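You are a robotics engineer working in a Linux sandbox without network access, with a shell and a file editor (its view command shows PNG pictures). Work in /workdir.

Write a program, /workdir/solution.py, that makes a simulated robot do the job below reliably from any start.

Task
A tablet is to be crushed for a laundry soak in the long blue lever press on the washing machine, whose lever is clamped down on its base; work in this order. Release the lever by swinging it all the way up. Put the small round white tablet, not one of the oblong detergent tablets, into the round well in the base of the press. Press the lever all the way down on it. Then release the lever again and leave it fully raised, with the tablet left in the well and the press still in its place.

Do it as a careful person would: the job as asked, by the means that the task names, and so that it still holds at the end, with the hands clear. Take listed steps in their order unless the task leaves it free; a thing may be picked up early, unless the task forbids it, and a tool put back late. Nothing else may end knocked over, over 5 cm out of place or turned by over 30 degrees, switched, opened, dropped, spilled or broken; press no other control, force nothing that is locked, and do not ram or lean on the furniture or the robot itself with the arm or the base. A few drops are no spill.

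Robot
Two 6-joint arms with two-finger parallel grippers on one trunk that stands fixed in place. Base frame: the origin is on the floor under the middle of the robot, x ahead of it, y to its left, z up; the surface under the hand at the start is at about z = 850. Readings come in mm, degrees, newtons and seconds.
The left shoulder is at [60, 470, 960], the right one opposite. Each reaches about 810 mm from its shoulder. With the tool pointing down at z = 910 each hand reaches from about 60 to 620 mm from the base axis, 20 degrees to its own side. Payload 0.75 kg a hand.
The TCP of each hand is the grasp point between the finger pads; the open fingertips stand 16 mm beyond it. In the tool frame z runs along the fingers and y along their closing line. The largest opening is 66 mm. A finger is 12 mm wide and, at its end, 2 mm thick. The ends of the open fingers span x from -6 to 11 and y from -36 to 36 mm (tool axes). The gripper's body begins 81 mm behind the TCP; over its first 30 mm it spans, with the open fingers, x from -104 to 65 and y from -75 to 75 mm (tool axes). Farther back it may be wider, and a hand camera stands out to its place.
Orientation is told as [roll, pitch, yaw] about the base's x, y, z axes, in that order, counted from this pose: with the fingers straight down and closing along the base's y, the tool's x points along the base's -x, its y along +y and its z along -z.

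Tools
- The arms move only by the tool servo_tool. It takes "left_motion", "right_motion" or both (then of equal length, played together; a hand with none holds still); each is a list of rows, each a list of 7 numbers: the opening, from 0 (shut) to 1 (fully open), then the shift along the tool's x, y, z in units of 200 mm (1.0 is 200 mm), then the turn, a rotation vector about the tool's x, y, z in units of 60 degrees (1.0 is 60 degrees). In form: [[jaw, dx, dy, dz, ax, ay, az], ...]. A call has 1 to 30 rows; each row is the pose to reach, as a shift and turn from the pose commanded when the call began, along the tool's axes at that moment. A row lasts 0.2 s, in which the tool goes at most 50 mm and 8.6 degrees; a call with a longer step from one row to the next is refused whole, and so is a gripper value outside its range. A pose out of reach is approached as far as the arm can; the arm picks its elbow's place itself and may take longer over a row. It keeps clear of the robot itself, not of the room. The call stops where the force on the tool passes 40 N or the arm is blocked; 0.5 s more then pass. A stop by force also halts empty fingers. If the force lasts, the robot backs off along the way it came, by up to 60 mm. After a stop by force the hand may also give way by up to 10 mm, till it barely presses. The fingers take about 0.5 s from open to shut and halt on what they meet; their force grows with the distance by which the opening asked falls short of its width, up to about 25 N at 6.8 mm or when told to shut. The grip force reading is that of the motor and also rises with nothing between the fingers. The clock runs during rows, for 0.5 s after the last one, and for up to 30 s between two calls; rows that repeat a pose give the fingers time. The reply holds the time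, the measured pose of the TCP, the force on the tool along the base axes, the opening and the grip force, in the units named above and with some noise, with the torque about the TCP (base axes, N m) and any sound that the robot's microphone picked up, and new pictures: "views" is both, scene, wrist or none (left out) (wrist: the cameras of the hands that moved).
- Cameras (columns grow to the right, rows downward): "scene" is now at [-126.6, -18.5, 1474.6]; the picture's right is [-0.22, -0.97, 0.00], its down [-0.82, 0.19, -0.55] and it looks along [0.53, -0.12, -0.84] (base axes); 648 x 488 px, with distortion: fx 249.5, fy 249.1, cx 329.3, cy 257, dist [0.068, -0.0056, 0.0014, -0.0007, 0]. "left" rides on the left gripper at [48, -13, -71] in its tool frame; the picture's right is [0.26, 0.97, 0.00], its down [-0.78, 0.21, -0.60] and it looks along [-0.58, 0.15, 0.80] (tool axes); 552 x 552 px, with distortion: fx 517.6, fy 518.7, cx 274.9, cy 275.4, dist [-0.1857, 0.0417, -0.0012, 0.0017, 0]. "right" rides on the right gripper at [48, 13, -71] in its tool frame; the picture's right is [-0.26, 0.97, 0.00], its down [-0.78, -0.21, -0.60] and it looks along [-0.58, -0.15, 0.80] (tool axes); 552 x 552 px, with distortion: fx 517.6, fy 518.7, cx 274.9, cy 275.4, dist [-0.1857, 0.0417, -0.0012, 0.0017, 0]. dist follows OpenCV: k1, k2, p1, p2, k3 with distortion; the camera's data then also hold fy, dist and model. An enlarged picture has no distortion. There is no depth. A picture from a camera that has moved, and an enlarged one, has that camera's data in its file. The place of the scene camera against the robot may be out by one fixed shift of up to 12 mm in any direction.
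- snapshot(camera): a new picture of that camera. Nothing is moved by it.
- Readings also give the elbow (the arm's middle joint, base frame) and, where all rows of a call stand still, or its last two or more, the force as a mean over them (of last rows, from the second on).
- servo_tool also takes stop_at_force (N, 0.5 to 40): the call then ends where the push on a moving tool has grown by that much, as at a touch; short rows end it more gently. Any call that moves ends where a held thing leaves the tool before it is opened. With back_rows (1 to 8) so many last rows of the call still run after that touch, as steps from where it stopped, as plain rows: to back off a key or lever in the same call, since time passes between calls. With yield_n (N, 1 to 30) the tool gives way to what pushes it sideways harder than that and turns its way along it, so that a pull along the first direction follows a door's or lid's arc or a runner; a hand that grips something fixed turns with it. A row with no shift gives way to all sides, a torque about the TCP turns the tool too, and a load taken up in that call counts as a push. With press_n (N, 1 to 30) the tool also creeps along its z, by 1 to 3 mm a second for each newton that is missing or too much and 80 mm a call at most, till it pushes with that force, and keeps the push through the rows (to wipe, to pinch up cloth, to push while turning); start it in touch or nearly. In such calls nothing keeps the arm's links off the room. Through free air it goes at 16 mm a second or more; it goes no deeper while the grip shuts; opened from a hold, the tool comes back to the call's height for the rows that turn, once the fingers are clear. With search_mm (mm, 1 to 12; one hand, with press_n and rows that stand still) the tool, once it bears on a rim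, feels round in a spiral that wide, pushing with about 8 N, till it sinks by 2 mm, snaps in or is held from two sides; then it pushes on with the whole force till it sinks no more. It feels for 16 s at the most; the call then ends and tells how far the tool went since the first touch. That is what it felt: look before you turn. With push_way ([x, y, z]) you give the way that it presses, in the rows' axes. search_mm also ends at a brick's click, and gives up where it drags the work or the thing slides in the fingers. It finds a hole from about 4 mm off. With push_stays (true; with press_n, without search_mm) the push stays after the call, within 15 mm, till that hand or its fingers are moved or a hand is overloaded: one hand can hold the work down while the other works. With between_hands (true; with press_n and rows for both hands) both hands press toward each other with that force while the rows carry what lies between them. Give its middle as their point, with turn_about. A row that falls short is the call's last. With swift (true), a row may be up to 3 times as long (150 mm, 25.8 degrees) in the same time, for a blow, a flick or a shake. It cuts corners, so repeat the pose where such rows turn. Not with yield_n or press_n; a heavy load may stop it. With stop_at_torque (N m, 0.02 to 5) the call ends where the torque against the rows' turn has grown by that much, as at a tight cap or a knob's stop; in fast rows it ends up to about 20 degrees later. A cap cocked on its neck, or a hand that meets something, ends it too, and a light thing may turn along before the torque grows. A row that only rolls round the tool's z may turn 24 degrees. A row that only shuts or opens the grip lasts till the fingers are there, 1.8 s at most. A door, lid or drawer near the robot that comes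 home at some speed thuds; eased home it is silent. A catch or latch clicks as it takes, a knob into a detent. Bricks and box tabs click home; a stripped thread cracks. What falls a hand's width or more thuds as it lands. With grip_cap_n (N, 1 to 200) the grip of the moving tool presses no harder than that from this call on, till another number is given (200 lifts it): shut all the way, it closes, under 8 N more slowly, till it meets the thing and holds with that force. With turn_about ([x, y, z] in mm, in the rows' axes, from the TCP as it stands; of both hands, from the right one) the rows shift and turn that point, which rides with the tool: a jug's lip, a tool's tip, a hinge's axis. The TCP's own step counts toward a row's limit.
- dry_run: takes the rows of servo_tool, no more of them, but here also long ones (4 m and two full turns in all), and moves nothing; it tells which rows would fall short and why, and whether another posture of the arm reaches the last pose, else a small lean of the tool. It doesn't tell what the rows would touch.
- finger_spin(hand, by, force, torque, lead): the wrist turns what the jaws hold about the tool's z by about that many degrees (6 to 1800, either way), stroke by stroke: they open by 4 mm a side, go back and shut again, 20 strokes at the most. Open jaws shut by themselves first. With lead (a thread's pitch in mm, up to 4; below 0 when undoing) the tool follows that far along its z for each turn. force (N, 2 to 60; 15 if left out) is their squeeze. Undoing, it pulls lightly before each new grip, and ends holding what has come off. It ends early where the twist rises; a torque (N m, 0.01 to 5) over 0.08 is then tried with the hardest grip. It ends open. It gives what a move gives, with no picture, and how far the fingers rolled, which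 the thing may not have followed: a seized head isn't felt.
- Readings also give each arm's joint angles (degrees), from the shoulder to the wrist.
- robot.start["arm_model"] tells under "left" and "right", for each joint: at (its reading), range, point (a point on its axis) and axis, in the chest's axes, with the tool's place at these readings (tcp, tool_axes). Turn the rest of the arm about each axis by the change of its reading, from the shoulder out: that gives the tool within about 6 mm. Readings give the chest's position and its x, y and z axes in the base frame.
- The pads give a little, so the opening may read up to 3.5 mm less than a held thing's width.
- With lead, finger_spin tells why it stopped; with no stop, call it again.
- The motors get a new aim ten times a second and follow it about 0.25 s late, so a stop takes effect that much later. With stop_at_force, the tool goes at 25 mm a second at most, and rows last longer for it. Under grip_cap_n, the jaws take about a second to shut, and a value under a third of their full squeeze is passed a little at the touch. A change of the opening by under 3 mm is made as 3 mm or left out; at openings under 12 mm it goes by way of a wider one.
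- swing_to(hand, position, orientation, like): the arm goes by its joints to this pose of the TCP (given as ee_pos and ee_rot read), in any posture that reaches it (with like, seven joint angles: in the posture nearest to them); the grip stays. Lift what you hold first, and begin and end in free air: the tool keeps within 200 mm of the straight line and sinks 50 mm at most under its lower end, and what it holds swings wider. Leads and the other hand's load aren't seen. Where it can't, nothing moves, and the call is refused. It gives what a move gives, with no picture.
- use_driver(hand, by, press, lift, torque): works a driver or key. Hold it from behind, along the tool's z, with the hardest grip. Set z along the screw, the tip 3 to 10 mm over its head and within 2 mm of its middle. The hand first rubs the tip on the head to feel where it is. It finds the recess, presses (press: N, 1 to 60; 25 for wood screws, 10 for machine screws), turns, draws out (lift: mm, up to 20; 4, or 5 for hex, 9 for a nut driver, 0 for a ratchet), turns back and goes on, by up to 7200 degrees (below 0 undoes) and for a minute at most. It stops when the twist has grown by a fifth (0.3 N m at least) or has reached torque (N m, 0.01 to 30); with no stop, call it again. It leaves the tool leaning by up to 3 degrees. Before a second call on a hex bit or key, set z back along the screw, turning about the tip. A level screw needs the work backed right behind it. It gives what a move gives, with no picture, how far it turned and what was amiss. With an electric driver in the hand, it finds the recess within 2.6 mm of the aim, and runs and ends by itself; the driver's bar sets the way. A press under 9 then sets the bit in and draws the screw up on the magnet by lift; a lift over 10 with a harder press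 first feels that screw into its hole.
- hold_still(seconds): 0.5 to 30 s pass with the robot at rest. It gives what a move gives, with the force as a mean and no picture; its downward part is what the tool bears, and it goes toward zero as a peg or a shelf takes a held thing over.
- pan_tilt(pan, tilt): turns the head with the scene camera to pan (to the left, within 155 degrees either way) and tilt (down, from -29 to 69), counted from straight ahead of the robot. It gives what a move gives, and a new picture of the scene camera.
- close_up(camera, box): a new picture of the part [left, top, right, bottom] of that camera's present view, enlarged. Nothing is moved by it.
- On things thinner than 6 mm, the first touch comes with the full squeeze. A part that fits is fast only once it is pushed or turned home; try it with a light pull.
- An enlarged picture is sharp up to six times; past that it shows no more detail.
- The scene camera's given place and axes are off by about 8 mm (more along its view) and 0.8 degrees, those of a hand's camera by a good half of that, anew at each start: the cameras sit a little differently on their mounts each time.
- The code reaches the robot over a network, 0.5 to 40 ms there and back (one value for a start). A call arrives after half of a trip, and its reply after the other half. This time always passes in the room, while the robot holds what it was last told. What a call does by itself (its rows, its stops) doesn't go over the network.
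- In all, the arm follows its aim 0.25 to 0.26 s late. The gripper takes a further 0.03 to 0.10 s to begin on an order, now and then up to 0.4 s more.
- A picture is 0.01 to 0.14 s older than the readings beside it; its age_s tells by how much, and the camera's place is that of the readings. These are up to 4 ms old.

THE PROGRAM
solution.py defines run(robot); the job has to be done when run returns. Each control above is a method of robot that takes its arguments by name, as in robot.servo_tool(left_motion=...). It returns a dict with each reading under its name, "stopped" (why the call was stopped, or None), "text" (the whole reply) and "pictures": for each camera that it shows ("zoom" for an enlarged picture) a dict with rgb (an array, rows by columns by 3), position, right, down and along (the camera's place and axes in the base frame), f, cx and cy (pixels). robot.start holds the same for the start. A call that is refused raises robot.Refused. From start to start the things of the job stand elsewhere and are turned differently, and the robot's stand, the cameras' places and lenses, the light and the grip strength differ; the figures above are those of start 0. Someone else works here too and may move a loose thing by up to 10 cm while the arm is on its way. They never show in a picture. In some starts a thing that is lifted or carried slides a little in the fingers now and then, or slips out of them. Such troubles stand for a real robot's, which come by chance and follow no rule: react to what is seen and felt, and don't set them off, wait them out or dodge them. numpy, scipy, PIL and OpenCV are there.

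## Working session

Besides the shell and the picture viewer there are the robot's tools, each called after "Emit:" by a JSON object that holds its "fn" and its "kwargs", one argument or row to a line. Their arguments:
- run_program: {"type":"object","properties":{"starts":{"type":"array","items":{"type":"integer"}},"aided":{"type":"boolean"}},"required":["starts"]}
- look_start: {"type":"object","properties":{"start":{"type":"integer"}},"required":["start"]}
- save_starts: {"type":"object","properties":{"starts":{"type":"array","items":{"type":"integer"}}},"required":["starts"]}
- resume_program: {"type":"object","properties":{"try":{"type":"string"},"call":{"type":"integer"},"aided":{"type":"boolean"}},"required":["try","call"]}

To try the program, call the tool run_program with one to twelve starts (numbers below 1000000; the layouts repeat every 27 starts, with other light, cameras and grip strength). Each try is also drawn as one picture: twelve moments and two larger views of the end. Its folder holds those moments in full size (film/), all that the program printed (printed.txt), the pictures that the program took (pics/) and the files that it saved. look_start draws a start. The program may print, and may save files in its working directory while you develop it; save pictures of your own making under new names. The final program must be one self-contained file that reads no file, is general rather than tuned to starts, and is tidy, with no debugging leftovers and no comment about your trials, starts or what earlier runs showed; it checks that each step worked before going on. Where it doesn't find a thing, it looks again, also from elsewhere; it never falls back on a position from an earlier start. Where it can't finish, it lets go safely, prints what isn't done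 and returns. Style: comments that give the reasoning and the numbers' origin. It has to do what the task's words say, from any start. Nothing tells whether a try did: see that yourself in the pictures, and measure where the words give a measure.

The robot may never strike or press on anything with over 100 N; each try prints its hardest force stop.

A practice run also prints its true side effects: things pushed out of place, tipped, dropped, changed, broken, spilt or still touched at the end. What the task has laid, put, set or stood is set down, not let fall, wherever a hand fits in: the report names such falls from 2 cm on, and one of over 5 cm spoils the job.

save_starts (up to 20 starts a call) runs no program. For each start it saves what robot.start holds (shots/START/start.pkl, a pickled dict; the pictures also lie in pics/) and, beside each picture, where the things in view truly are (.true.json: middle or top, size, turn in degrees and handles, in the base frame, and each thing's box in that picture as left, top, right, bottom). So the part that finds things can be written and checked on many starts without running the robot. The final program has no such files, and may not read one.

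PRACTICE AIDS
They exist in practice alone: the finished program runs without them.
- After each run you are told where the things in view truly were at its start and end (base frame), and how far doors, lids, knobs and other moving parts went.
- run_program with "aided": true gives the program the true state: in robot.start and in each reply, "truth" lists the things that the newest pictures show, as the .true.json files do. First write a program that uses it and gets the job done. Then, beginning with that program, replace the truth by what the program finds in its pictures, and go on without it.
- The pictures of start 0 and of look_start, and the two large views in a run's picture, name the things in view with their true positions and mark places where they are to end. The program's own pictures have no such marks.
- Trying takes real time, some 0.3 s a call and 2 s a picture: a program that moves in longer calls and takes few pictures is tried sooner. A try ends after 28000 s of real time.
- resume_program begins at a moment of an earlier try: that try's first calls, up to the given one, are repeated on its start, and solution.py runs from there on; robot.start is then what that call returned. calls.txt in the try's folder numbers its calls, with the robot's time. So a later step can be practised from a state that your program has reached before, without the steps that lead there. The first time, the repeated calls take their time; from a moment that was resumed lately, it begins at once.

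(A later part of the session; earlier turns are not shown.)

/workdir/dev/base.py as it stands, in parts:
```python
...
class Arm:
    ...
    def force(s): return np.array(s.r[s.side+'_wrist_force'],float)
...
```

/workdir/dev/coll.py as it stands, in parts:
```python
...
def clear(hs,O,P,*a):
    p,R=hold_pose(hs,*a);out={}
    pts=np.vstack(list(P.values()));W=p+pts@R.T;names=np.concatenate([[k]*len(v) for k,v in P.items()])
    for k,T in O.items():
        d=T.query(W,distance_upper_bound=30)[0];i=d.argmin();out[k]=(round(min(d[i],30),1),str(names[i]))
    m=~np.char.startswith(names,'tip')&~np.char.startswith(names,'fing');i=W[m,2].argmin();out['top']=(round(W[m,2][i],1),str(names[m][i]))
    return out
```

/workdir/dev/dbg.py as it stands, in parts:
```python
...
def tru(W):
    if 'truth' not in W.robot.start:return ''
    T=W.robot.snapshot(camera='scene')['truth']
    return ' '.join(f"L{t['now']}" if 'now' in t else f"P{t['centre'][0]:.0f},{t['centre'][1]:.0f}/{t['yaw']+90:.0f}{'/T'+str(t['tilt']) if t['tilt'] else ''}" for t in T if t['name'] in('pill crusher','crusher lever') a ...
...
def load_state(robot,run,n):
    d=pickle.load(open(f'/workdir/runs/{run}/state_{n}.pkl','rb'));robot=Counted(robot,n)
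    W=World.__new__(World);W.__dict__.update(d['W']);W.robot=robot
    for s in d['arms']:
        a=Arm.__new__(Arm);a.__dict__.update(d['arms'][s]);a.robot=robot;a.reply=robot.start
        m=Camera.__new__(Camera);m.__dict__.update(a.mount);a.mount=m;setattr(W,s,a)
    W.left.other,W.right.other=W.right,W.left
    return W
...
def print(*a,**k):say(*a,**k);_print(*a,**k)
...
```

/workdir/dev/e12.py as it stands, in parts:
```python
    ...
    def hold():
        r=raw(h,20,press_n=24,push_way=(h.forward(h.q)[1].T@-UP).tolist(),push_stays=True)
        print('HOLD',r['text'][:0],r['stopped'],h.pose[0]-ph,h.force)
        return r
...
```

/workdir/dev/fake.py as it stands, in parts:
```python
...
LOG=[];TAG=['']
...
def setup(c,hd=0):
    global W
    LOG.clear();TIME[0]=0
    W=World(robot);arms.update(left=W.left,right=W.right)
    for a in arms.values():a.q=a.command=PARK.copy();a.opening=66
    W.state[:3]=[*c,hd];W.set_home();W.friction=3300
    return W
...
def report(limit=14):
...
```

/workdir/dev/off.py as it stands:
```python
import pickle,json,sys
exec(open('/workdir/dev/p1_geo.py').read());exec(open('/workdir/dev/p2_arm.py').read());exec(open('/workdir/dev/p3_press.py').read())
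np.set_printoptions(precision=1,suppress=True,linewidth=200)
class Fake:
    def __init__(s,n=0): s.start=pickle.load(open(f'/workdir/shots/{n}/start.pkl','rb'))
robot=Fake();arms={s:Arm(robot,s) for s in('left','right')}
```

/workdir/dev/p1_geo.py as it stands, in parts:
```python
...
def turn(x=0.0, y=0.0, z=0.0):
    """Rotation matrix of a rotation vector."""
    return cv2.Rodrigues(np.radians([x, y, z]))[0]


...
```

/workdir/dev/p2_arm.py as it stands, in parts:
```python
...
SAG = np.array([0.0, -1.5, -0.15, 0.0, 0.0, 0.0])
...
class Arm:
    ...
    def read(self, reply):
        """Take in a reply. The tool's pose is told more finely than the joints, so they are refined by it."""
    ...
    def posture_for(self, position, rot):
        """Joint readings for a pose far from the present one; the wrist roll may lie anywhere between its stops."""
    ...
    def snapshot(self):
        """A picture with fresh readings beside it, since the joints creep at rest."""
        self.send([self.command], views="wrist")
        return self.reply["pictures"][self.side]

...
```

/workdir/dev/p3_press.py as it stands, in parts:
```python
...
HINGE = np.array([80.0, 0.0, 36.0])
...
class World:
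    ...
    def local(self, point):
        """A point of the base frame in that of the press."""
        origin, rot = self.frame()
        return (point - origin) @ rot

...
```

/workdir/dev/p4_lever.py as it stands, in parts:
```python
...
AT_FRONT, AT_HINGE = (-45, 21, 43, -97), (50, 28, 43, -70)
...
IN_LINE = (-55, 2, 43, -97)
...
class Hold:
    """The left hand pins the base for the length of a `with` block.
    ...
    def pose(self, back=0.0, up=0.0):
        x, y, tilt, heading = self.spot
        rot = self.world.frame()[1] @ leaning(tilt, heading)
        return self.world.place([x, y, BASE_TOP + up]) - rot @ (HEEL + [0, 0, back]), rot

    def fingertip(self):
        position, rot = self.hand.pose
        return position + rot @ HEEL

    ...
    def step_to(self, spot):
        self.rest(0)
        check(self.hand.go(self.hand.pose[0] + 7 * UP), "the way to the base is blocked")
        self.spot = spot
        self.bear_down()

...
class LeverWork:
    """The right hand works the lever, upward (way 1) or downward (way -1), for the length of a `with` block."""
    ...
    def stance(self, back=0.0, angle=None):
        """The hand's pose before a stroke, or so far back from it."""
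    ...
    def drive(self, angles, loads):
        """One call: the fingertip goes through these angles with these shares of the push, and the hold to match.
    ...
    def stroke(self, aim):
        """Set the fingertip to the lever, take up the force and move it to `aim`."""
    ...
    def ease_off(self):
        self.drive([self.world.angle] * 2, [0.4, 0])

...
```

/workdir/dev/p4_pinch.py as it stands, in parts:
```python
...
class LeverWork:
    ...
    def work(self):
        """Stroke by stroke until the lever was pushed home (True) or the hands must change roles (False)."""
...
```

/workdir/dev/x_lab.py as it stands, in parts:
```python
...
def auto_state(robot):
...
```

```bash
cd /workdir/dev; cat > e78.py <<'EOF'
def run(robot):
    W=load_state(robot,*auto_state(robot));W.friction=4200;W.pinning=30
    print(W.friction,W.pinning)
    with Hold(W,AT_FRONT) as hold, LeverWork(hold,1) as work:
        R,L=W.right,W.left
        for goal in (38,72,102):
            if goal>100:hold.step_to(IN_LINE)
            ok=work.stroke(W.angle+2);aim=W.angle+2
            while aim<goal and ok:
                aim+=5
                ok=work.drive([aim-2.5,aim,aim],[1,1,1]);W.pinning=30
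                print(f'{aim:.0f} {W.angle:.1f}',tru(W),'R',R.force,'L',L.force,'q',np.round(R.q))
                if not ok:print(R.reply['stopped'])
            work.ease_off()
EOF
./mk.sh p1_geo.py p2_arm.py p3_press.py p4_lever.py p5_tablet.py p6_main.py dbg.py h55.py x_pulse.py x_lab.py e78.py; ls ../runs/138_start53/*.pkl | grep state
```

```text
../runs/138_start53/state_123.pkl
../runs/138_start53/state_14.pkl
../runs/138_start53/state_162.pkl
../runs/138_start53/state_328.pkl
```

Emit:
{"fn": "resume_program", "kwargs": {
  "try": "138_start53",
  "call": 328,
  "aided": true
}}

```text
start 53: the program ran to its end; ended at 471 s after 104 calls; force stops 3, the hardest at 40 N; side effects: none; picture: runs/139_start53/film.png
truly, at the start (base frame, mm): crusher lever middle [437.0, 53.0, 885.0], turned to 0.0 degrees (shut -100.0, open 0.0); tablet middle [430.0, -67.0, 879.0], turned 90.0 degrees; pill crusher top [470.0, 53.0, 863.0], turned -90.0 degrees; button middle [450.0, 153.0, 852.0], turned 90.0 degrees; pill crusher middle [440.0, 53.0, 872.0], turned -90.0 degrees; sponge middle [500.0, -280.0, 866.0]; cleaning cloth middle [468.0, 402.0, 853.0], its own corners [[579.0, 288.0, 854.0], [584.0, 505.0, 853.0], [364.0, 512.0, 854.0], [359.0, 294.0, 853.0]], 100% lying open; washing machine soap drawer middle [390.0, 116.0, 770.0], slid to 0.0 (shut 0.0, open 200.0); tumble dryer start button middle [287.0, 305.0, 760.0], slid to -0.0 (shut 0.0, open 2.0); dosing cup middle [600.0, 193.0, 880.0], turned 90.0 degrees; gall soap bar middle [430.0, -67.0, 863.0], turned 90.0 degrees; washing machine start button middle [307.0, -325.0, 760.0], slid to -0.0 (shut 0.0, open 2.0); bottle cap middle [700.0, 73.0, 1063.0], turned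 -90.0 degrees; tumble dryer power button middle [287.0, 410.0, 760.0], slid to -0.0 (shut 0.0, open 2.0)
truly, at the end (base frame, mm): crusher lever middle [490.0, 56.0, 963.0], turned to -68.7 degrees (shut -100.0, open 0.0); pill crusher top [471.0, 55.0, 863.0], turned -87.0 degrees; button middle [450.0, 153.0, 852.0], turned 90.0 degrees; gall soap bar middle [431.0, -65.0, 863.0], turned 90.0 degrees; pill crusher middle [441.0, 53.0, 872.0], turned -87.0 degrees; dosing cup middle [600.0, 193.0, 880.0], turned 90.0 degrees; cleaning cloth middle [468.0, 402.0, 853.0], its own corners [[579.0, 288.0, 854.0], [584.0, 505.0, 853.0], [364.0, 512.0, 854.0], [359.0, 294.0, 853.0]], 100% lying open; washing machine soap drawer middle [390.0, 116.0, 770.0], slid to 0.0 (shut 0.0, open 200.0); sponge middle [500.0, -280.0, 866.0]; washing machine program dial middle [299.0, -65.0, 776.0], turned to -0.0 degrees (shut 0.0, open 315.0); laundry liquid bottle middle [700.0, 73.0, 959.0], turned -90.0 degrees; bottle cap middle [700.0, 73.0, 1063.0], turned -90.0 degrees; face cloth middle [728.0, 402.0, 853.0], its own corners [[827.0, 298.0, 853.0], [833.0, 496.0, 854.0], [634.0, 502.0, 854.0], [628.0, 305.0, 854.0]], 100% lying open; tablet tub middle [720.0, -147.0, 872.0], turned 90.0 degrees; detergent tablet middle [741.0, -117.0, 861.0], turned 96.0 degrees; detergent tablet middle [741.0, -177.0, 861.0], turned 90.0 degrees
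truly, parts that move: crusher lever turns from -100 (shut) to 0 (open) degrees: 0 at the start, -100 to 0 on the way, -68.7 at the end; washing machine soap drawer slides from 0 (shut) to 200 (open) mm: 0 at the start, 0 to 0 on the way, 0 at the end; tumble dryer start button slides from 0 (shut) to 2 (open) mm: -0 at the start, -0 to -0 on the way, -0 at the end; washing machine start button slides from 0 (shut) to 2 (open) mm: -0 at the start, -0 to -0 on the way, -0 at the end; tumble dryer power button slides from 0 (shut) to 2 (open) mm: -0 at the start, -0 to -0 on the way, -0 at the end; spray bottle trigger turns from 0 (shut) to 20 (open) degrees: -0 at the start, -0 to -0 on the way, -0 at the end; washing machine power button slides from 0 (shut) to 2 (open) mm: -0 at the start, -0 to -0 on the way, -0 at the end; washing machine program dial turns from 0 (shut) to 315 (open) degrees: -0 at the start, -0 to -0 on the way, -0 at the end
4200 30
8 9.2 L-9.1 P441,53/-1/T1 R [ -5.5   3.3 -24.4] L [ 2.7 -0.9 28.3] q [ 79.  49.  62. -76.  78.  17.]
13 14.5 L-14.0 P441,53/0/T1 R [ -4.1   7.7 -24.8] L [ 4.7  0.8 28. ] q [ 79.  49.  62. -80.  80.  18.]
18 19.7 L-19.3 P441,53/0 R [ -5.6   6.1 -24.4] L [ 5.9 -1.4 27.6] q [ 80.  49.  62. -84.  81.  19.]
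23 24.5 L-24.1 P441,52/0 R [ -9.6  -6.  -23.5] L [ 1.9  1.6 26.8] q [ 79.  49.  62. -88.  83.  20.]
28 29.4 L-29.0 P441,52/0 R [ -8.3   9.7 -22.7] L [ 4.3  1.5 28.6] q [ 79.  49.  62. -91.  84.  20.]
33 33.6 L-33.3 P440,52/0 R [-12.   -7.1 -23.4] L [ 6.8 -1.7 29.8] q [ 79.  49.  62. -94.  84.  21.]
38 38.5 L-38.1 P440,52/0 R [-13.3   3.  -21.3] L [10.4 -2.  28.6] q [ 78.  50.  62. -98.  84.  21.]
48 47.3 L-47.2 P441,53/0 R [-23.1  -7.2 -20. ] L [12.   0.4 27.4] q [ 74.  44.  51. -71.  75.  -2.]
53 52.4 L-52.5 P441,53/0 R [-18.1  12.3 -13.8] L [ 7.9  4.8 27.4] q [ 73.  44.  51. -74.  73.  -1.]
58 55.4 L-55.3 P441,53/0/T1 R [-27.7  -7.8 -18.1] L [10.7  3.6 27.5] q [ 72.  44.  51. -76.  72.  -1.]
63 57.9 L-57.9 P441,53/1/T2 R [-26.    8.7 -13.2] L [21.2 -1.2 29.2] q [ 72.  44.  51. -78.  70.   0.]
68 60.0 L-60.0 P442,53/1/T4 R [-33.5  -1.3 -13.9] L [19.6  0.4 28.2] q [ 72.  44.  51. -80.  68.   0.]
73 60.9 L-60.4 P447,56/2 R [ -4.5 -16.2  -3.7] L [ 4.  -2.3 11.1] q [ 71.  44.  52. -81.  67.   1.]
None
71 69.8 L-68.8 P448,50/4 R [-1.  -5.  -2.8] L [-2.6  1.5  8.2] q [ 69.  47.  43. -76.  70.  -6.]
None
```

```bash
cd /workdir/dev; cat t_plan.py | head -40; grep -n "^def \|^[A-Z_]* *=" coll.py | head -20; sed -n '/^def hand/,/^def /p' coll.py | head -30
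```

```text
exec(open('/workdir/dev/fake.py').read())
import io,contextlib
def wrap(C,name):
    f=getattr(C,name)
    def g(s,*a,**k):
        old=TAG[0];TAG[0]=(old+'.' if old else PH[0])+name.strip('_')[:6]+(str(round(a[0])) if name=='stroke' else '')
        try:return f(s,*a,**k)
        finally:TAG[0]=old
    setattr(C,name,g)
PH=['']
for n in('pin','let_go','step_to'):wrap(Hold,n)
for n in('__enter__','stroke','leave','ease_off'):wrap(LeverWork,n)
wrap(World,'side_look')
def job(c):
    W=setup(c[:2],c[2]);msg='';W.angle=38
    try:
        PH[0]='D:'
        with Hold(W,AT_FRONT) as h:
            with LeverWork(h,-1) as w:w.stroke(19);w.drive([15,12,8],[1,1,1]);w.ease_off()
            PH[0]='U:'
            with LeverWork(h,1) as w:w.swing(105)
        for ang in(55,64,80,97):
            W.angle=ang;PH[0]=f'R{ang}:'
            with Hold(W,AT_FRONT) as h, LeverWork(h,1) as w:w.swing(105)
    except Slip as e:msg=f'SLIP {e} {LOG[-1][0]}'
    return f'{c} t={TIME[0]:.0f} {msg}\n'+''.join(f' {k[0]}/{k[1]}:{v[0]}{v[1]}' for k,v in report(20).items() if k[1] in("hands","l-lever","r-limit","l-limit","r-rtable") and not(k[1]=='l-cheek' and 'fing' in v[1] or k[1]=='l-top' and v[0]>9))+'\n'
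from multiprocessing import Pool
for o in Pool(2).map(job,[(383,0,0),(400,-50,0),(490,3,0),(401,50,0),(462,50,0),(475,-50,0),(475,-50,12),(462,50,10)]):print(o,end='')
4:def surf(V,step=3.):
12:def box(x,y,z):return list(itertools.product(x,y,z))
13:def hand(sign,w,step=3.):
24:def under(t,h): return turn(z=h)@turn(y=-t)@TOOL_DOWN
25:def lever_pose(th,t,sign,r=178,psi1=25):
28:def dedupe(P,s=3):
30:def obstacles(hs,th0=0):
48:TIP=np.array([2.7,0,17])
49:def hold_pose(hs,X,y,t,hd,roll):
52:def clear(hs,O,P,*a):
def hand(sign,w,step=3.):
    P={}
    for s in(1,-1):
        f1=box((-2.5,8),(0,2),(16,))+box((-6,12),(0,6.7),(-2,))
        f2=box((-6,12),(0,6.7),(-2,))+box((-27,29),(0,25),(-48,-60))+box((-20,20),(0,25),(-81,))
        P[f'tip{s}']=(surf(f1,step/2)+[0,w/2,0])*[1,s,1];P[f'fing{s}']=(surf(f2,step)+[0,w/2,0])*[1,s,1]
    P['rail']=surf(box((-40,33),(-75,75),(-110,-81)),step)
    P['cam']=surf(box((33,65),(-13*sign-13,-13*sign+13),(-100,-66)),step)
    P['brk']=surf(box((-117,-40),(-22,22),(-140,-93)),step)
    P['wrist']=surf(box((-30,30),(-30,30),(-230,-110)),step*1.5)
    return P
def under(t,h): return turn(z=h)@turn(y=-t)@TOOL_DOWN
```

```bash
cd /workdir/dev; cat > t_pin.py <<'EOF'
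exec(open('/workdir/dev/fake.py').read())
# clearance between the hands for a pin place during one upward stroke
def one(c,spot,a0,a1):
    W=setup(c[:2],c[2]);W.angle=a0;TAG[0]='stroke'
    h=Hold(W,spot);L,R=W.left,W.right
    try:
        L.q=L.command=L.posture_for(*h.pose());L.opening=0;h.pinned=L.q
        w=LeverWork(h,1);R.q=R.command=R.posture_for(*w.stance(25));LOG.clear()
        w.stroke(a1)
    except Slip as e:return -1,'',0
    r=report(41);k=lambda n:r.get(('stroke',n),(40,''))
    return k('hands')[0],k('hands')[1],min(k('l-rtable')[0],k('l-top')[0],k('l-limit')[0])
C=[(383,0,0),(400,-50,0),(490,3,0),(401,50,0),(462,50,0),(475,-50,0),(440,53,8)]
def job(a):
    spot,a0,a1=a;o=[one(c,spot,a0,a1) for c in C]
    return f'{spot} {a0}-{a1}: '+' '.join(f'{x[0]}{x[1][:2]}' for x in o)+f' other {min(x[2] for x in o)}'
J=[(s,0,38) for s in[AT_FRONT,(-60,21,43,-97),(-60,21,43,-110),(-60,21,43,-120),(-75,21,43,-120),(-75,24,50,-125)]]
J+=[(s,a,b) for a,b in((38,72),(50,80),(72,105)) for s in[AT_FRONT,IN_LINE,(-70,2,43,-97),(-80,2,43,-97),(-80,2,43,-110),(-80,2,50,-110)]]
from multiprocessing import Pool
for o in Pool(2).map(job,J):print(o)
EOF
time python t_pin.py
```

```text
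(-45, 21, 43, -97) 0-38: 29ti 30ti 32ti 30ti 32ti 32ti 28fi other 13
(-60, 21, 43, -97) 0-38: 20ti 21ti 23ti 22ti 23ti 23ti 23ra other 13
(-60, 21, 43, -110) 0-38: 21ti 22ti 24ti 22ti 24ti 24ti 23ti other 13
(-60, 21, 43, -120) 0-38: 21ti 22ti 24ti 22ti 24ti 24ti 24ti other 13
(-75, 21, 43, -120) 0-38: 14ti 14ti 16ti 14ti 16ti 16ti 16ti other 13
(-75, 24, 50, -125) 0-38: 20ti 20ti 20ti 20ti 20ti 20ti 19ti other -7
(-45, 21, 43, -97) 38-72: 34ti 34ti 34ti 34ti 34ti 34ti 33ti other 13
(-55, 2, 43, -97) 38-72: 18ti 18ti 18ti 18ti 18ti 18ti 17ti other 13
(-70, 2, 43, -97) 38-72: 11ti 11ti 11ti 11ti 11ti 11ti 11ti other 13
(-80, 2, 43, -97) 38-72: 10ti 10ti 10ti 10ti 10ti 10ti 10ti other 13
(-80, 2, 43, -110) 38-72: 9ti 9ti 9ti 9ti 9ti 9ti 8ti other 13
(-80, 2, 50, -110) 38-72: 20ti 20ti 20ti 20ti 20ti 20ti 20ti other -7
(-45, 21, 43, -97) 50-80: 40 40 40 40 40 40 40 other 13
(-55, 2, 43, -97) 50-80: 29ti 29ti 29ti 29ti 29ti 29ti 28ti other 13
(-70, 2, 43, -97) 50-80: 27fi 27fi 27fi 27fi 27fi 27fi 25fi other 13
(-80, 2, 43, -97) 50-80: 25fi 25fi 25fi 25fi 25fi 25fi 21br other 13
(-80, 2, 43, -110) 50-80: 24ti 24ti 24ti 24ti 24ti 24ti 24ti other 13
(-80, 2, 50, -110) 50-80: 36ti 36ti 36ti 36ti 36ti 36ti 35fi other -7
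(-45, 21, 43, -97) 72-105: 33br 33br 40 40ra 40 33br 40 other 13
(-55, 2, 43, -97) 72-105: 18br 18br 40 25br 40 18br 24br other 13
(-70, 2, 43, -97) 72-105: 17br 17br 34br 23br 36br 18br 22br other 13
(-80, 2, 43, -97) 72-105: 17br 17br 31br 22br 33br 17br 22br other 13
(-80, 2, 43, -110) 72-105: 19br 19br 38ra 26br 38ra 19br 27br other 13
(-80, 2, 50, -110) 72-105: 40 40 40 40 40 40 40 other -7
real	0m22.197s
user	0m42.066s
sys	0m0.112s
```

```bash
cd /workdir/dev; cat > e79.py <<'EOF'
def run(robot):
    W=load_state(robot,*auto_state(robot));W.friction=4300;PIN=31;W.pinning=PIN;ims=[]
    with Hold(W,(-62,21,43,-97)) as hold, LeverWork(hold,1) as work:
        R,L=W.right,W.left
        for goal,spot in ((38,None),(72,(-76,16,43,-100)),(102,(-72,2,43,-100))):
            if spot:hold.step_to(spot)
            ok=work.stroke(W.angle+2);aim=W.angle+2
            while aim<goal and ok:
                aim=min(goal,aim+8)
                ok=work.drive([aim-4,aim],[1,1]);W.pinning=PIN
                print(f'{aim:.0f} {W.angle:.1f}',tru(W),'R',R.force,'L',L.force,'tip',hold.fingertip())
                if not ok:print(R.reply['stopped'])
            ims.append(np.hstack([W.robot.snapshot(camera=c)['pictures'][c]['rgb'] for c in('left','right')]))
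            work.ease_off()
    Image.fromarray(np.vstack(ims)).resize((736,1104)).save('z.png')
EOF
./mk.sh p1_geo.py p2_arm.py p3_press.py p4_lever.py p5_tablet.py p6_main.py dbg.py h55.py x_pulse.py x_lab.py e79.py
```

```text
(no output)
```

Emit:
{"fn": "resume_program", "kwargs": {
  "try": "138_start53",
  "call": 328,
  "aided": true
}}

```text
start 53: the program ran to its end; ended at 464 s after 98 calls; force stops 1, the hardest at 48 N; side effects: none; picture: runs/140_start53/film.png
truly, at the start (base frame, mm): crusher lever middle [437.0, 53.0, 885.0], turned to 0.0 degrees (shut -100.0, open 0.0); tablet middle [430.0, -67.0, 879.0], turned 90.0 degrees; pill crusher top [470.0, 53.0, 863.0], turned -90.0 degrees; button middle [450.0, 153.0, 852.0], turned 90.0 degrees; pill crusher middle [440.0, 53.0, 872.0], turned -90.0 degrees; sponge middle [500.0, -280.0, 866.0]; cleaning cloth middle [468.0, 402.0, 853.0], its own corners [[579.0, 288.0, 854.0], [584.0, 505.0, 853.0], [364.0, 512.0, 854.0], [359.0, 294.0, 853.0]], 100% lying open; washing machine soap drawer middle [390.0, 116.0, 770.0], slid to 0.0 (shut 0.0, open 200.0); tumble dryer start button middle [287.0, 305.0, 760.0], slid to -0.0 (shut 0.0, open 2.0); dosing cup middle [600.0, 193.0, 880.0], turned 90.0 degrees; gall soap bar middle [430.0, -67.0, 863.0], turned 90.0 degrees; washing machine start button middle [307.0, -325.0, 760.0], slid to -0.0 (shut 0.0, open 2.0); bottle cap middle [700.0, 73.0, 1063.0], turned -90.0 degrees; tumble dryer power button middle [287.0, 410.0, 760.0], slid to -0.0 (shut 0.0, open 2.0)
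truly, at the end (base frame, mm): crusher lever middle [500.0, 57.0, 966.0], turned to -74.9 degrees (shut -100.0, open 0.0); pill crusher top [472.0, 55.0, 863.0], turned -87.0 degrees; button middle [450.0, 153.0, 852.0], turned 90.0 degrees; gall soap bar middle [431.0, -65.0, 863.0], turned 90.0 degrees; pill crusher middle [442.0, 53.0, 872.0], turned -87.0 degrees; cleaning cloth middle [468.0, 402.0, 853.0], its own corners [[579.0, 288.0, 854.0], [584.0, 505.0, 853.0], [364.0, 512.0, 854.0], [359.0, 294.0, 853.0]], 100% lying open; washing machine soap drawer middle [390.0, 116.0, 770.0], slid to 0.0 (shut 0.0, open 200.0); dosing cup middle [600.0, 193.0, 880.0], turned 90.0 degrees; sponge middle [500.0, -280.0, 866.0]; washing machine program dial middle [299.0, -65.0, 776.0], turned to -0.0 degrees (shut 0.0, open 315.0); laundry liquid bottle middle [700.0, 73.0, 959.0], turned -90.0 degrees; bottle cap middle [700.0, 73.0, 1063.0], turned -90.0 degrees; tablet tub middle [720.0, -147.0, 872.0], turned 90.0 degrees; face cloth middle [728.0, 402.0, 853.0], its own corners [[827.0, 298.0, 853.0], [833.0, 496.0, 854.0], [634.0, 502.0, 854.0], [628.0, 305.0, 854.0]], 100% lying open; tumble dryer program dial middle [279.0, 565.0, 776.0], turned to -0.0 degrees (shut 0.0, open 315.0); detergent tablet middle [741.0, -117.0, 861.0], turned 96.0 degrees
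truly, parts that move: crusher lever turns from -100 (shut) to 0 (open) degrees: 0 at the start, -75.1 to 0 on the way, -74.9 at the end; washing machine soap drawer slides from 0 (shut) to 200 (open) mm: 0 at the start, 0 to 0 on the way, 0 at the end; tumble dryer start button slides from 0 (shut) to 2 (open) mm: -0 at the start, -0 to -0 on the way, -0 at the end; washing machine start button slides from 0 (shut) to 2 (open) mm: -0 at the start, -0 to -0 on the way, -0 at the end; tumble dryer power button slides from 0 (shut) to 2 (open) mm: -0 at the start, -0 to -0 on the way, -0 at the end; washing machine program dial turns from 0 (shut) to 315 (open) degrees: -0 at the start, -0 to -0 on the way, -0 at the end; spray bottle trigger turns from 0 (shut) to 20 (open) degrees: -0 at the start, -0 to -0 on the way, -0 at the end; washer tap turns from 0 (shut) to 90 (open) degrees: 90 at the start, 90 to 90 on the way, 90 at the end
11 11.9 L-11.8 P440,52/0 R [ -4.7   4.9 -25.4] L [ 1.2  0.4 28.3] tip [380.1  76.4 863. ]
19 19.9 L-19.7 P440,52/0 R [ -2.5  20.  -25.3] L [ 6.  -1.1 27.3] tip [380.1  76.3 863.1]
27 27.8 L-27.7 P439,52/0 R [ -7.9   9.8 -24.6] L [-0.3  1.6 26.5] tip [378.9  75.3 863.2]
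35 35.5 L-35.6 P438,51/1 R [-12.1  -1.  -22.8] L [ 7.8 -1.3 27.2] tip [377.6  74.  863.4]
38 38.2 L-38.2 P438,51/1 R [ -9.4  18.2 -21.6] L [ 9.9 -3.1 28.1] tip [376.9  73.4 863.4]
52 52.3 L-52.3 P439,50/2 R [-16.9  11.  -15.6] L [13.6  2.1 27.7] tip [364.   68.6 863.4]
60 58.8 L-58.8 P438,50/2 R [-23.    2.5 -14.4] L [ 5.8  7.3 24.3] tip [363.8  68.7 863.4]
68 64.6 L-64.5 P439,50/2/T1 R [-28.5  -0.4 -12. ] L [16.3  3.8 29.4] tip [363.8  68.6 863.4]
72 65.0 L-65.1 P439,50/2/T3 R [-28.  15.  -8.] L [19.1  2.3 31.5] tip [364.   68.3 864. ]
77 74.2 L-73.6 P442,50/3/T2 R [-23.6  18.9  -0.9] L [14.2 10.7 32.8] tip [369.7  54.5 863.7]
85 75.0 L-74.8 P446,51/4 R [ -4.1 -10.9  -3.1] L [-1.3  0.4  9.1] tip [369.6  54.8 863.4]
None
```

View /workdir/runs/140_start53/z.png

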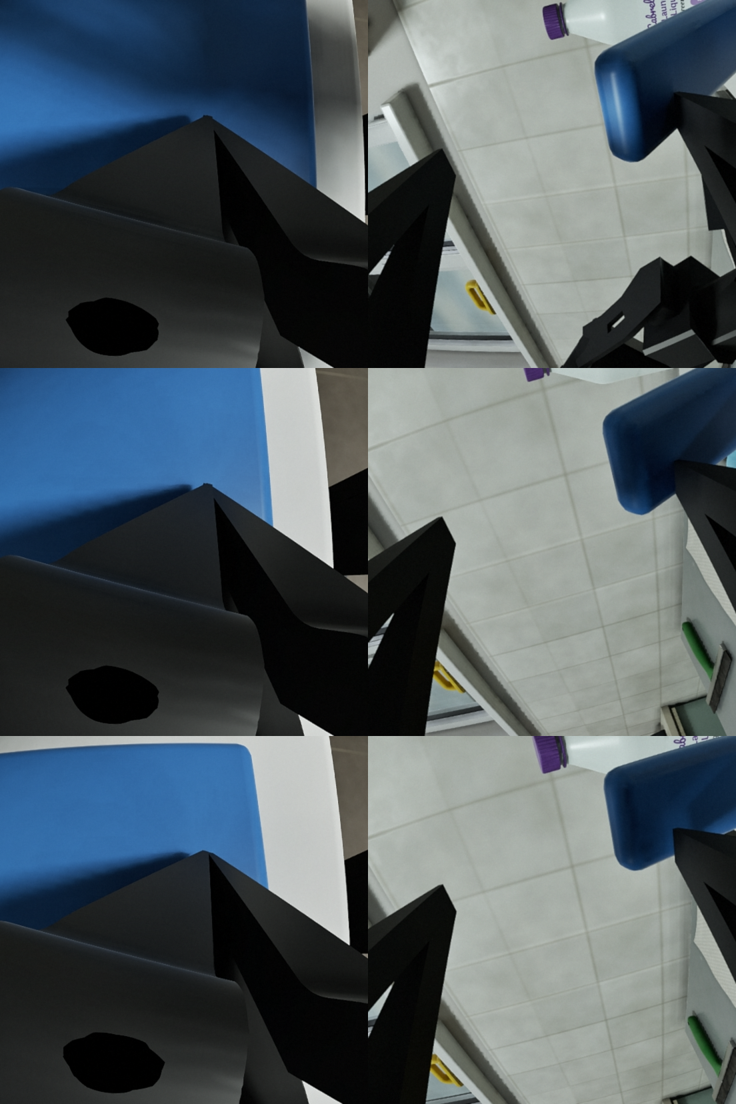

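```bash
cd /workdir; ls runs/140_start53/film runs/140_start53/pics | head -40 | tr '\n' ' '; tail -32 runs/140_start53/calls.txt | tr '\n' ';'; grep -A3 stopped runs/140_start53/log.txt | cut -c1-200
```

```text
runs/140_start53/film: 00_379s.png 01_409s.png 02_410s.png 03_412s.png 04_414s.png 05_426s.png 06_427s.png 07_430s.png 08_431s.png 09_444s.png 10_445s.png 11_464s.png  runs/140_start53/pics: 369_scene.json 369_scene.png 372_left.json 372_left.png 374_left.json 374_left.png 383_right.json 383_right.png 385_right.json 385_right.png 392_scene.json 392_scene.png 394_scene.json 394_scene.png 395_scene.json 395_scene.png 397_scene.json 397_scene.png 398_scene.json 398_scene.png 400_scene.json 400_scene.png 401_scene.json 401_scene.png 403_scene.json 395 433.8 s servo_tool;396 434.9 s servo_tool;397 436.3 s servo_tool;398 437.2 s servo_tool;399 438.1 s servo_tool;400 439.1 s servo_tool;401 440.0 s servo_tool;402 441.0 s servo_tool;403 442.3 s servo_tool;404 442.4 s snapshot;405 443.4 s servo_tool;406 443.5 s snapshot;407 443.5 s snapshot;408 444.4 s servo_tool;409 444.4 s snapshot;410 445.4 s servo_tool;411 445.4 s snapshot;412 445.4 s snapshot;413 445.5 s snapshot;414 446.5 s servo_tool;415 447.8 s servo_tool;416 449.3 s servo_tool;417 453.3 s servo_tool;418 454.0 s servo_tool;419 455.6 s snapshot;420 457.0 s servo_tool;421 457.9 s servo_tool;422 457.9 s snapshot;423 458.9 s servo_tool;424 459.8 s servo_tool;425 461.6 s servo_tool;426 463.5 s servo_tool;stopped in row 2 (left hand): the force on the tool passed its limit at 48 
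>85.4 felt 74.98 f4300 H[ 0.  -0.2  0.7] F10,1 L-74.8 P446,51/4 
85 75.0 L-74.8 P446,51/4 R [ -4.1 -10.9  -3.1] L [-1.3  0.4  9.1] tip [369.6  54.8 863.4]
None
```

```bash
cd /workdir/dev; cat > x_up.py <<'EOF'
def lean(W):
    T=W.robot.snapshot(camera='scene')['truth']
    l=[t for t in T if t['name']=='crusher lever'][0];p=[t for t in T if t['name']=='pill crusher' and 'centre' in t][0]
    a=-l['now'];d=turn(z=p['yaw']+90).T@(np.array(l['centre'])-p['centre'])+[0,0,22]
    return f"L{a} P{p['centre'][0]:.0f},{p['centre'][1]:.0f},{p['centre'][2]:.0f}/{p['yaw']+90:.0f} T{p['tilt']} d{np.round(d-HINGE-turn(y=a)@[-83,0,-1]).astype(int)}"
def steps(W,hold,work,goal,step=4):
    R,L=W.right,W.left
    ok=work.stroke(W.angle+2);aim=W.angle+2
    while aim<goal and ok:
        aim=min(goal,aim+step)
        ok=work.drive([aim]*2,[1,1]);W.pinning=PIN
        p,r=R.pose
        print(f'{aim:.0f} {W.angle:.1f}',lean(W),'lag',R.command-R.q-SAG,'tip',np.round(W.local(p+r@work.tip)[1],1),'L',L.force.round(),hold.fingertip()[2].round(1))
        if aim-W.angle>6:break
    work.ease_off()
EOF
cat > e80.py <<'EOF'
PIN=30
def run(robot):
    W=load_state(robot,*auto_state(robot));W.friction=4300;W.pinning=PIN
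    with Hold(W,(-62,21,43,-97)) as hold, LeverWork(hold,1) as work:
        work.stroke(38);work.ease_off();print(lean(W))
        hold.step_to((-76,12,43,-100))
        steps(W,hold,work,72)
        print(lean(W))
        hold.step_to((-72,2,43,-100))
        steps(W,hold,work,102)
EOF
./mk.sh p1_geo.py p2_arm.py p3_press.py p4_lever.py p5_tablet.py p6_main.py dbg.py h55.py x_pulse.py x_lab.py x_up.py e80.py
```

```text
(no output)
```

Emit:
{"fn": "resume_program", "kwargs": {
  "try": "138_start53",
  "call": 328,
  "aided": true
}}

```text
start 53: the program ran to its end; ended at 465 s after 91 calls; force stops 0; side effects: none; picture: runs/141_start53/film.png
truly, at the start (base frame, mm): crusher lever middle [437.0, 53.0, 885.0], turned to 0.0 degrees (shut -100.0, open 0.0); tablet middle [430.0, -67.0, 879.0], turned 90.0 degrees; pill crusher top [470.0, 53.0, 863.0], turned -90.0 degrees; button middle [450.0, 153.0, 852.0], turned 90.0 degrees; pill crusher middle [440.0, 53.0, 872.0], turned -90.0 degrees; sponge middle [500.0, -280.0, 866.0]; cleaning cloth middle [468.0, 402.0, 853.0], its own corners [[579.0, 288.0, 854.0], [584.0, 505.0, 853.0], [364.0, 512.0, 854.0], [359.0, 294.0, 853.0]], 100% lying open; washing machine soap drawer middle [390.0, 116.0, 770.0], slid to 0.0 (shut 0.0, open 200.0); tumble dryer start button middle [287.0, 305.0, 760.0], slid to -0.0 (shut 0.0, open 2.0); dosing cup middle [600.0, 193.0, 880.0], turned 90.0 degrees; gall soap bar middle [430.0, -67.0, 863.0], turned 90.0 degrees; washing machine start button middle [307.0, -325.0, 760.0], slid to -0.0 (shut 0.0, open 2.0); bottle cap middle [700.0, 73.0, 1063.0], turned -90.0 degrees; tumble dryer power button middle [287.0, 410.0, 760.0], slid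 to -0.0 (shut 0.0, open 2.0)
truly, at the end (base frame, mm): crusher lever middle [491.0, 57.0, 964.0], turned to -70.1 degrees (shut -100.0, open 0.0); pill crusher top [470.0, 56.0, 863.0], turned -88.0 degrees; button middle [450.0, 153.0, 852.0], turned 90.0 degrees; gall soap bar middle [431.0, -65.0, 863.0], turned 90.0 degrees; pill crusher middle [440.0, 55.0, 872.0], turned -88.0 degrees; cleaning cloth middle [468.0, 402.0, 853.0], its own corners [[579.0, 288.0, 854.0], [584.0, 505.0, 853.0], [364.0, 512.0, 854.0], [359.0, 294.0, 853.0]], 100% lying open; washing machine soap drawer middle [390.0, 116.0, 770.0], slid to 0.0 (shut 0.0, open 200.0); dosing cup middle [600.0, 193.0, 880.0], turned 90.0 degrees; sponge middle [500.0, -280.0, 866.0]; washing machine program dial middle [299.0, -65.0, 776.0], turned to -0.0 degrees (shut 0.0, open 315.0); laundry liquid bottle middle [700.0, 73.0, 959.0], turned -90.0 degrees; bottle cap middle [700.0, 73.0, 1063.0], turned -90.0 degrees; tablet tub middle [720.0, -147.0, 872.0], turned 90.0 degrees; face cloth middle [728.0, 402.0, 853.0], its own corners [[827.0, 298.0, 853.0], [833.0, 496.0, 854.0], [634.0, 502.0, 854.0], [628.0, 305.0, 854.0]], 100% lying open; detergent tablet middle [741.0, -117.0, 861.0], turned 96.0 degrees; detergent tablet middle [741.0, -177.0, 861.0], turned 90.0 degrees
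truly, parts that move: crusher lever turns from -100 (shut) to 0 (open) degrees: 0 at the start, -70.4 to 0 on the way, -70.1 at the end; washing machine soap drawer slides from 0 (shut) to 200 (open) mm: 0 at the start, 0 to 0 on the way, 0 at the end; tumble dryer start button slides from 0 (shut) to 2 (open) mm: -0 at the start, -0 to -0 on the way, -0 at the end; washing machine start button slides from 0 (shut) to 2 (open) mm: -0 at the start, -0 to -0 on the way, -0 at the end; tumble dryer power button slides from 0 (shut) to 2 (open) mm: -0 at the start, -0 to -0 on the way, -0 at the end; washing machine program dial turns from 0 (shut) to 315 (open) degrees: -0 at the start, -0 to -0 on the way, -0 at the end; spray bottle trigger turns from 0 (shut) to 20 (open) degrees: -0 at the start, -0 to -0 on the way, -0 at the end; washer tap turns from 0 (shut) to 90 (open) degrees: 90 at the start, 90 to 90 on the way, 90 at the end
L38.5 P440,52,872/0 T0 d[1 0 0]
48 49.1 L48.9 P441,50,873/1 T0 d[ 0  0 -1] lag [-3.8 -2.9 -0.2 -5.6 -0.2  0.1] tip 5.3 L [15. -2. 28.] 863.5
52 53.3 L53.1 P441,50,873/1 T0 d[ 1 -1 -1] lag [-4.  -2.7  0.1 -5.2 -0.3  0.3] tip 5.0 L [12.  2. 26.] 863.8
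56 56.8 L56.5 P441,49,873/1 T0 d[ 1  0 -1] lag [-4.4 -2.5  0.  -5.2 -0.3  0.4] tip 6.1 L [17.  0. 27.] 863.5
60 59.6 L59.3 P441,49,873/1 T0 d[ 0  0 -1] lag [-4.7 -2.3  0.1 -5.3 -0.2  0.6] tip 6.7 L [11.  3. 25.] 863.4
64 62.5 L62.3 P441,49,872/1 T0 d[0 0 0] lag [-5.2 -2.1  0.1 -4.9 -0.6  0.6] tip 7.2 L [12.  4. 26.] 863.2
68 65.0 L64.7 P441,49,873/1 T1 d[ 0  2 -1] lag [-5.8 -1.8 -0.1 -4.5 -0.6  0.8] tip 9.7 L [17.  1. 28.] 863.4
72 65.5 L65.1 P441,50,874/1 T3 d[1 5 0] lag [-7.1 -1.6 -0.  -4.4 -0.6  0.7] tip 17.8 L [19.  2. 30.] 864.2
L65.7 P444,51,872/2 T0 d[ 1 -1  0]
73 69.5 L68.7 P445,50,874/2 T2 d[ 0  3 -1] lag [-6.2 -1.3 -0.4 -3.7 -1.3  1.4] tip 8.8 L [15.  7. 30.] 864.1
77 70.7 L69.9 P445,51,875/3 T4 d[ 1  6 -1] lag [-7.3 -1.  -0.6 -3.  -1.   0.9] tip 16.9 L [16.  8. 30.] 864.8
```

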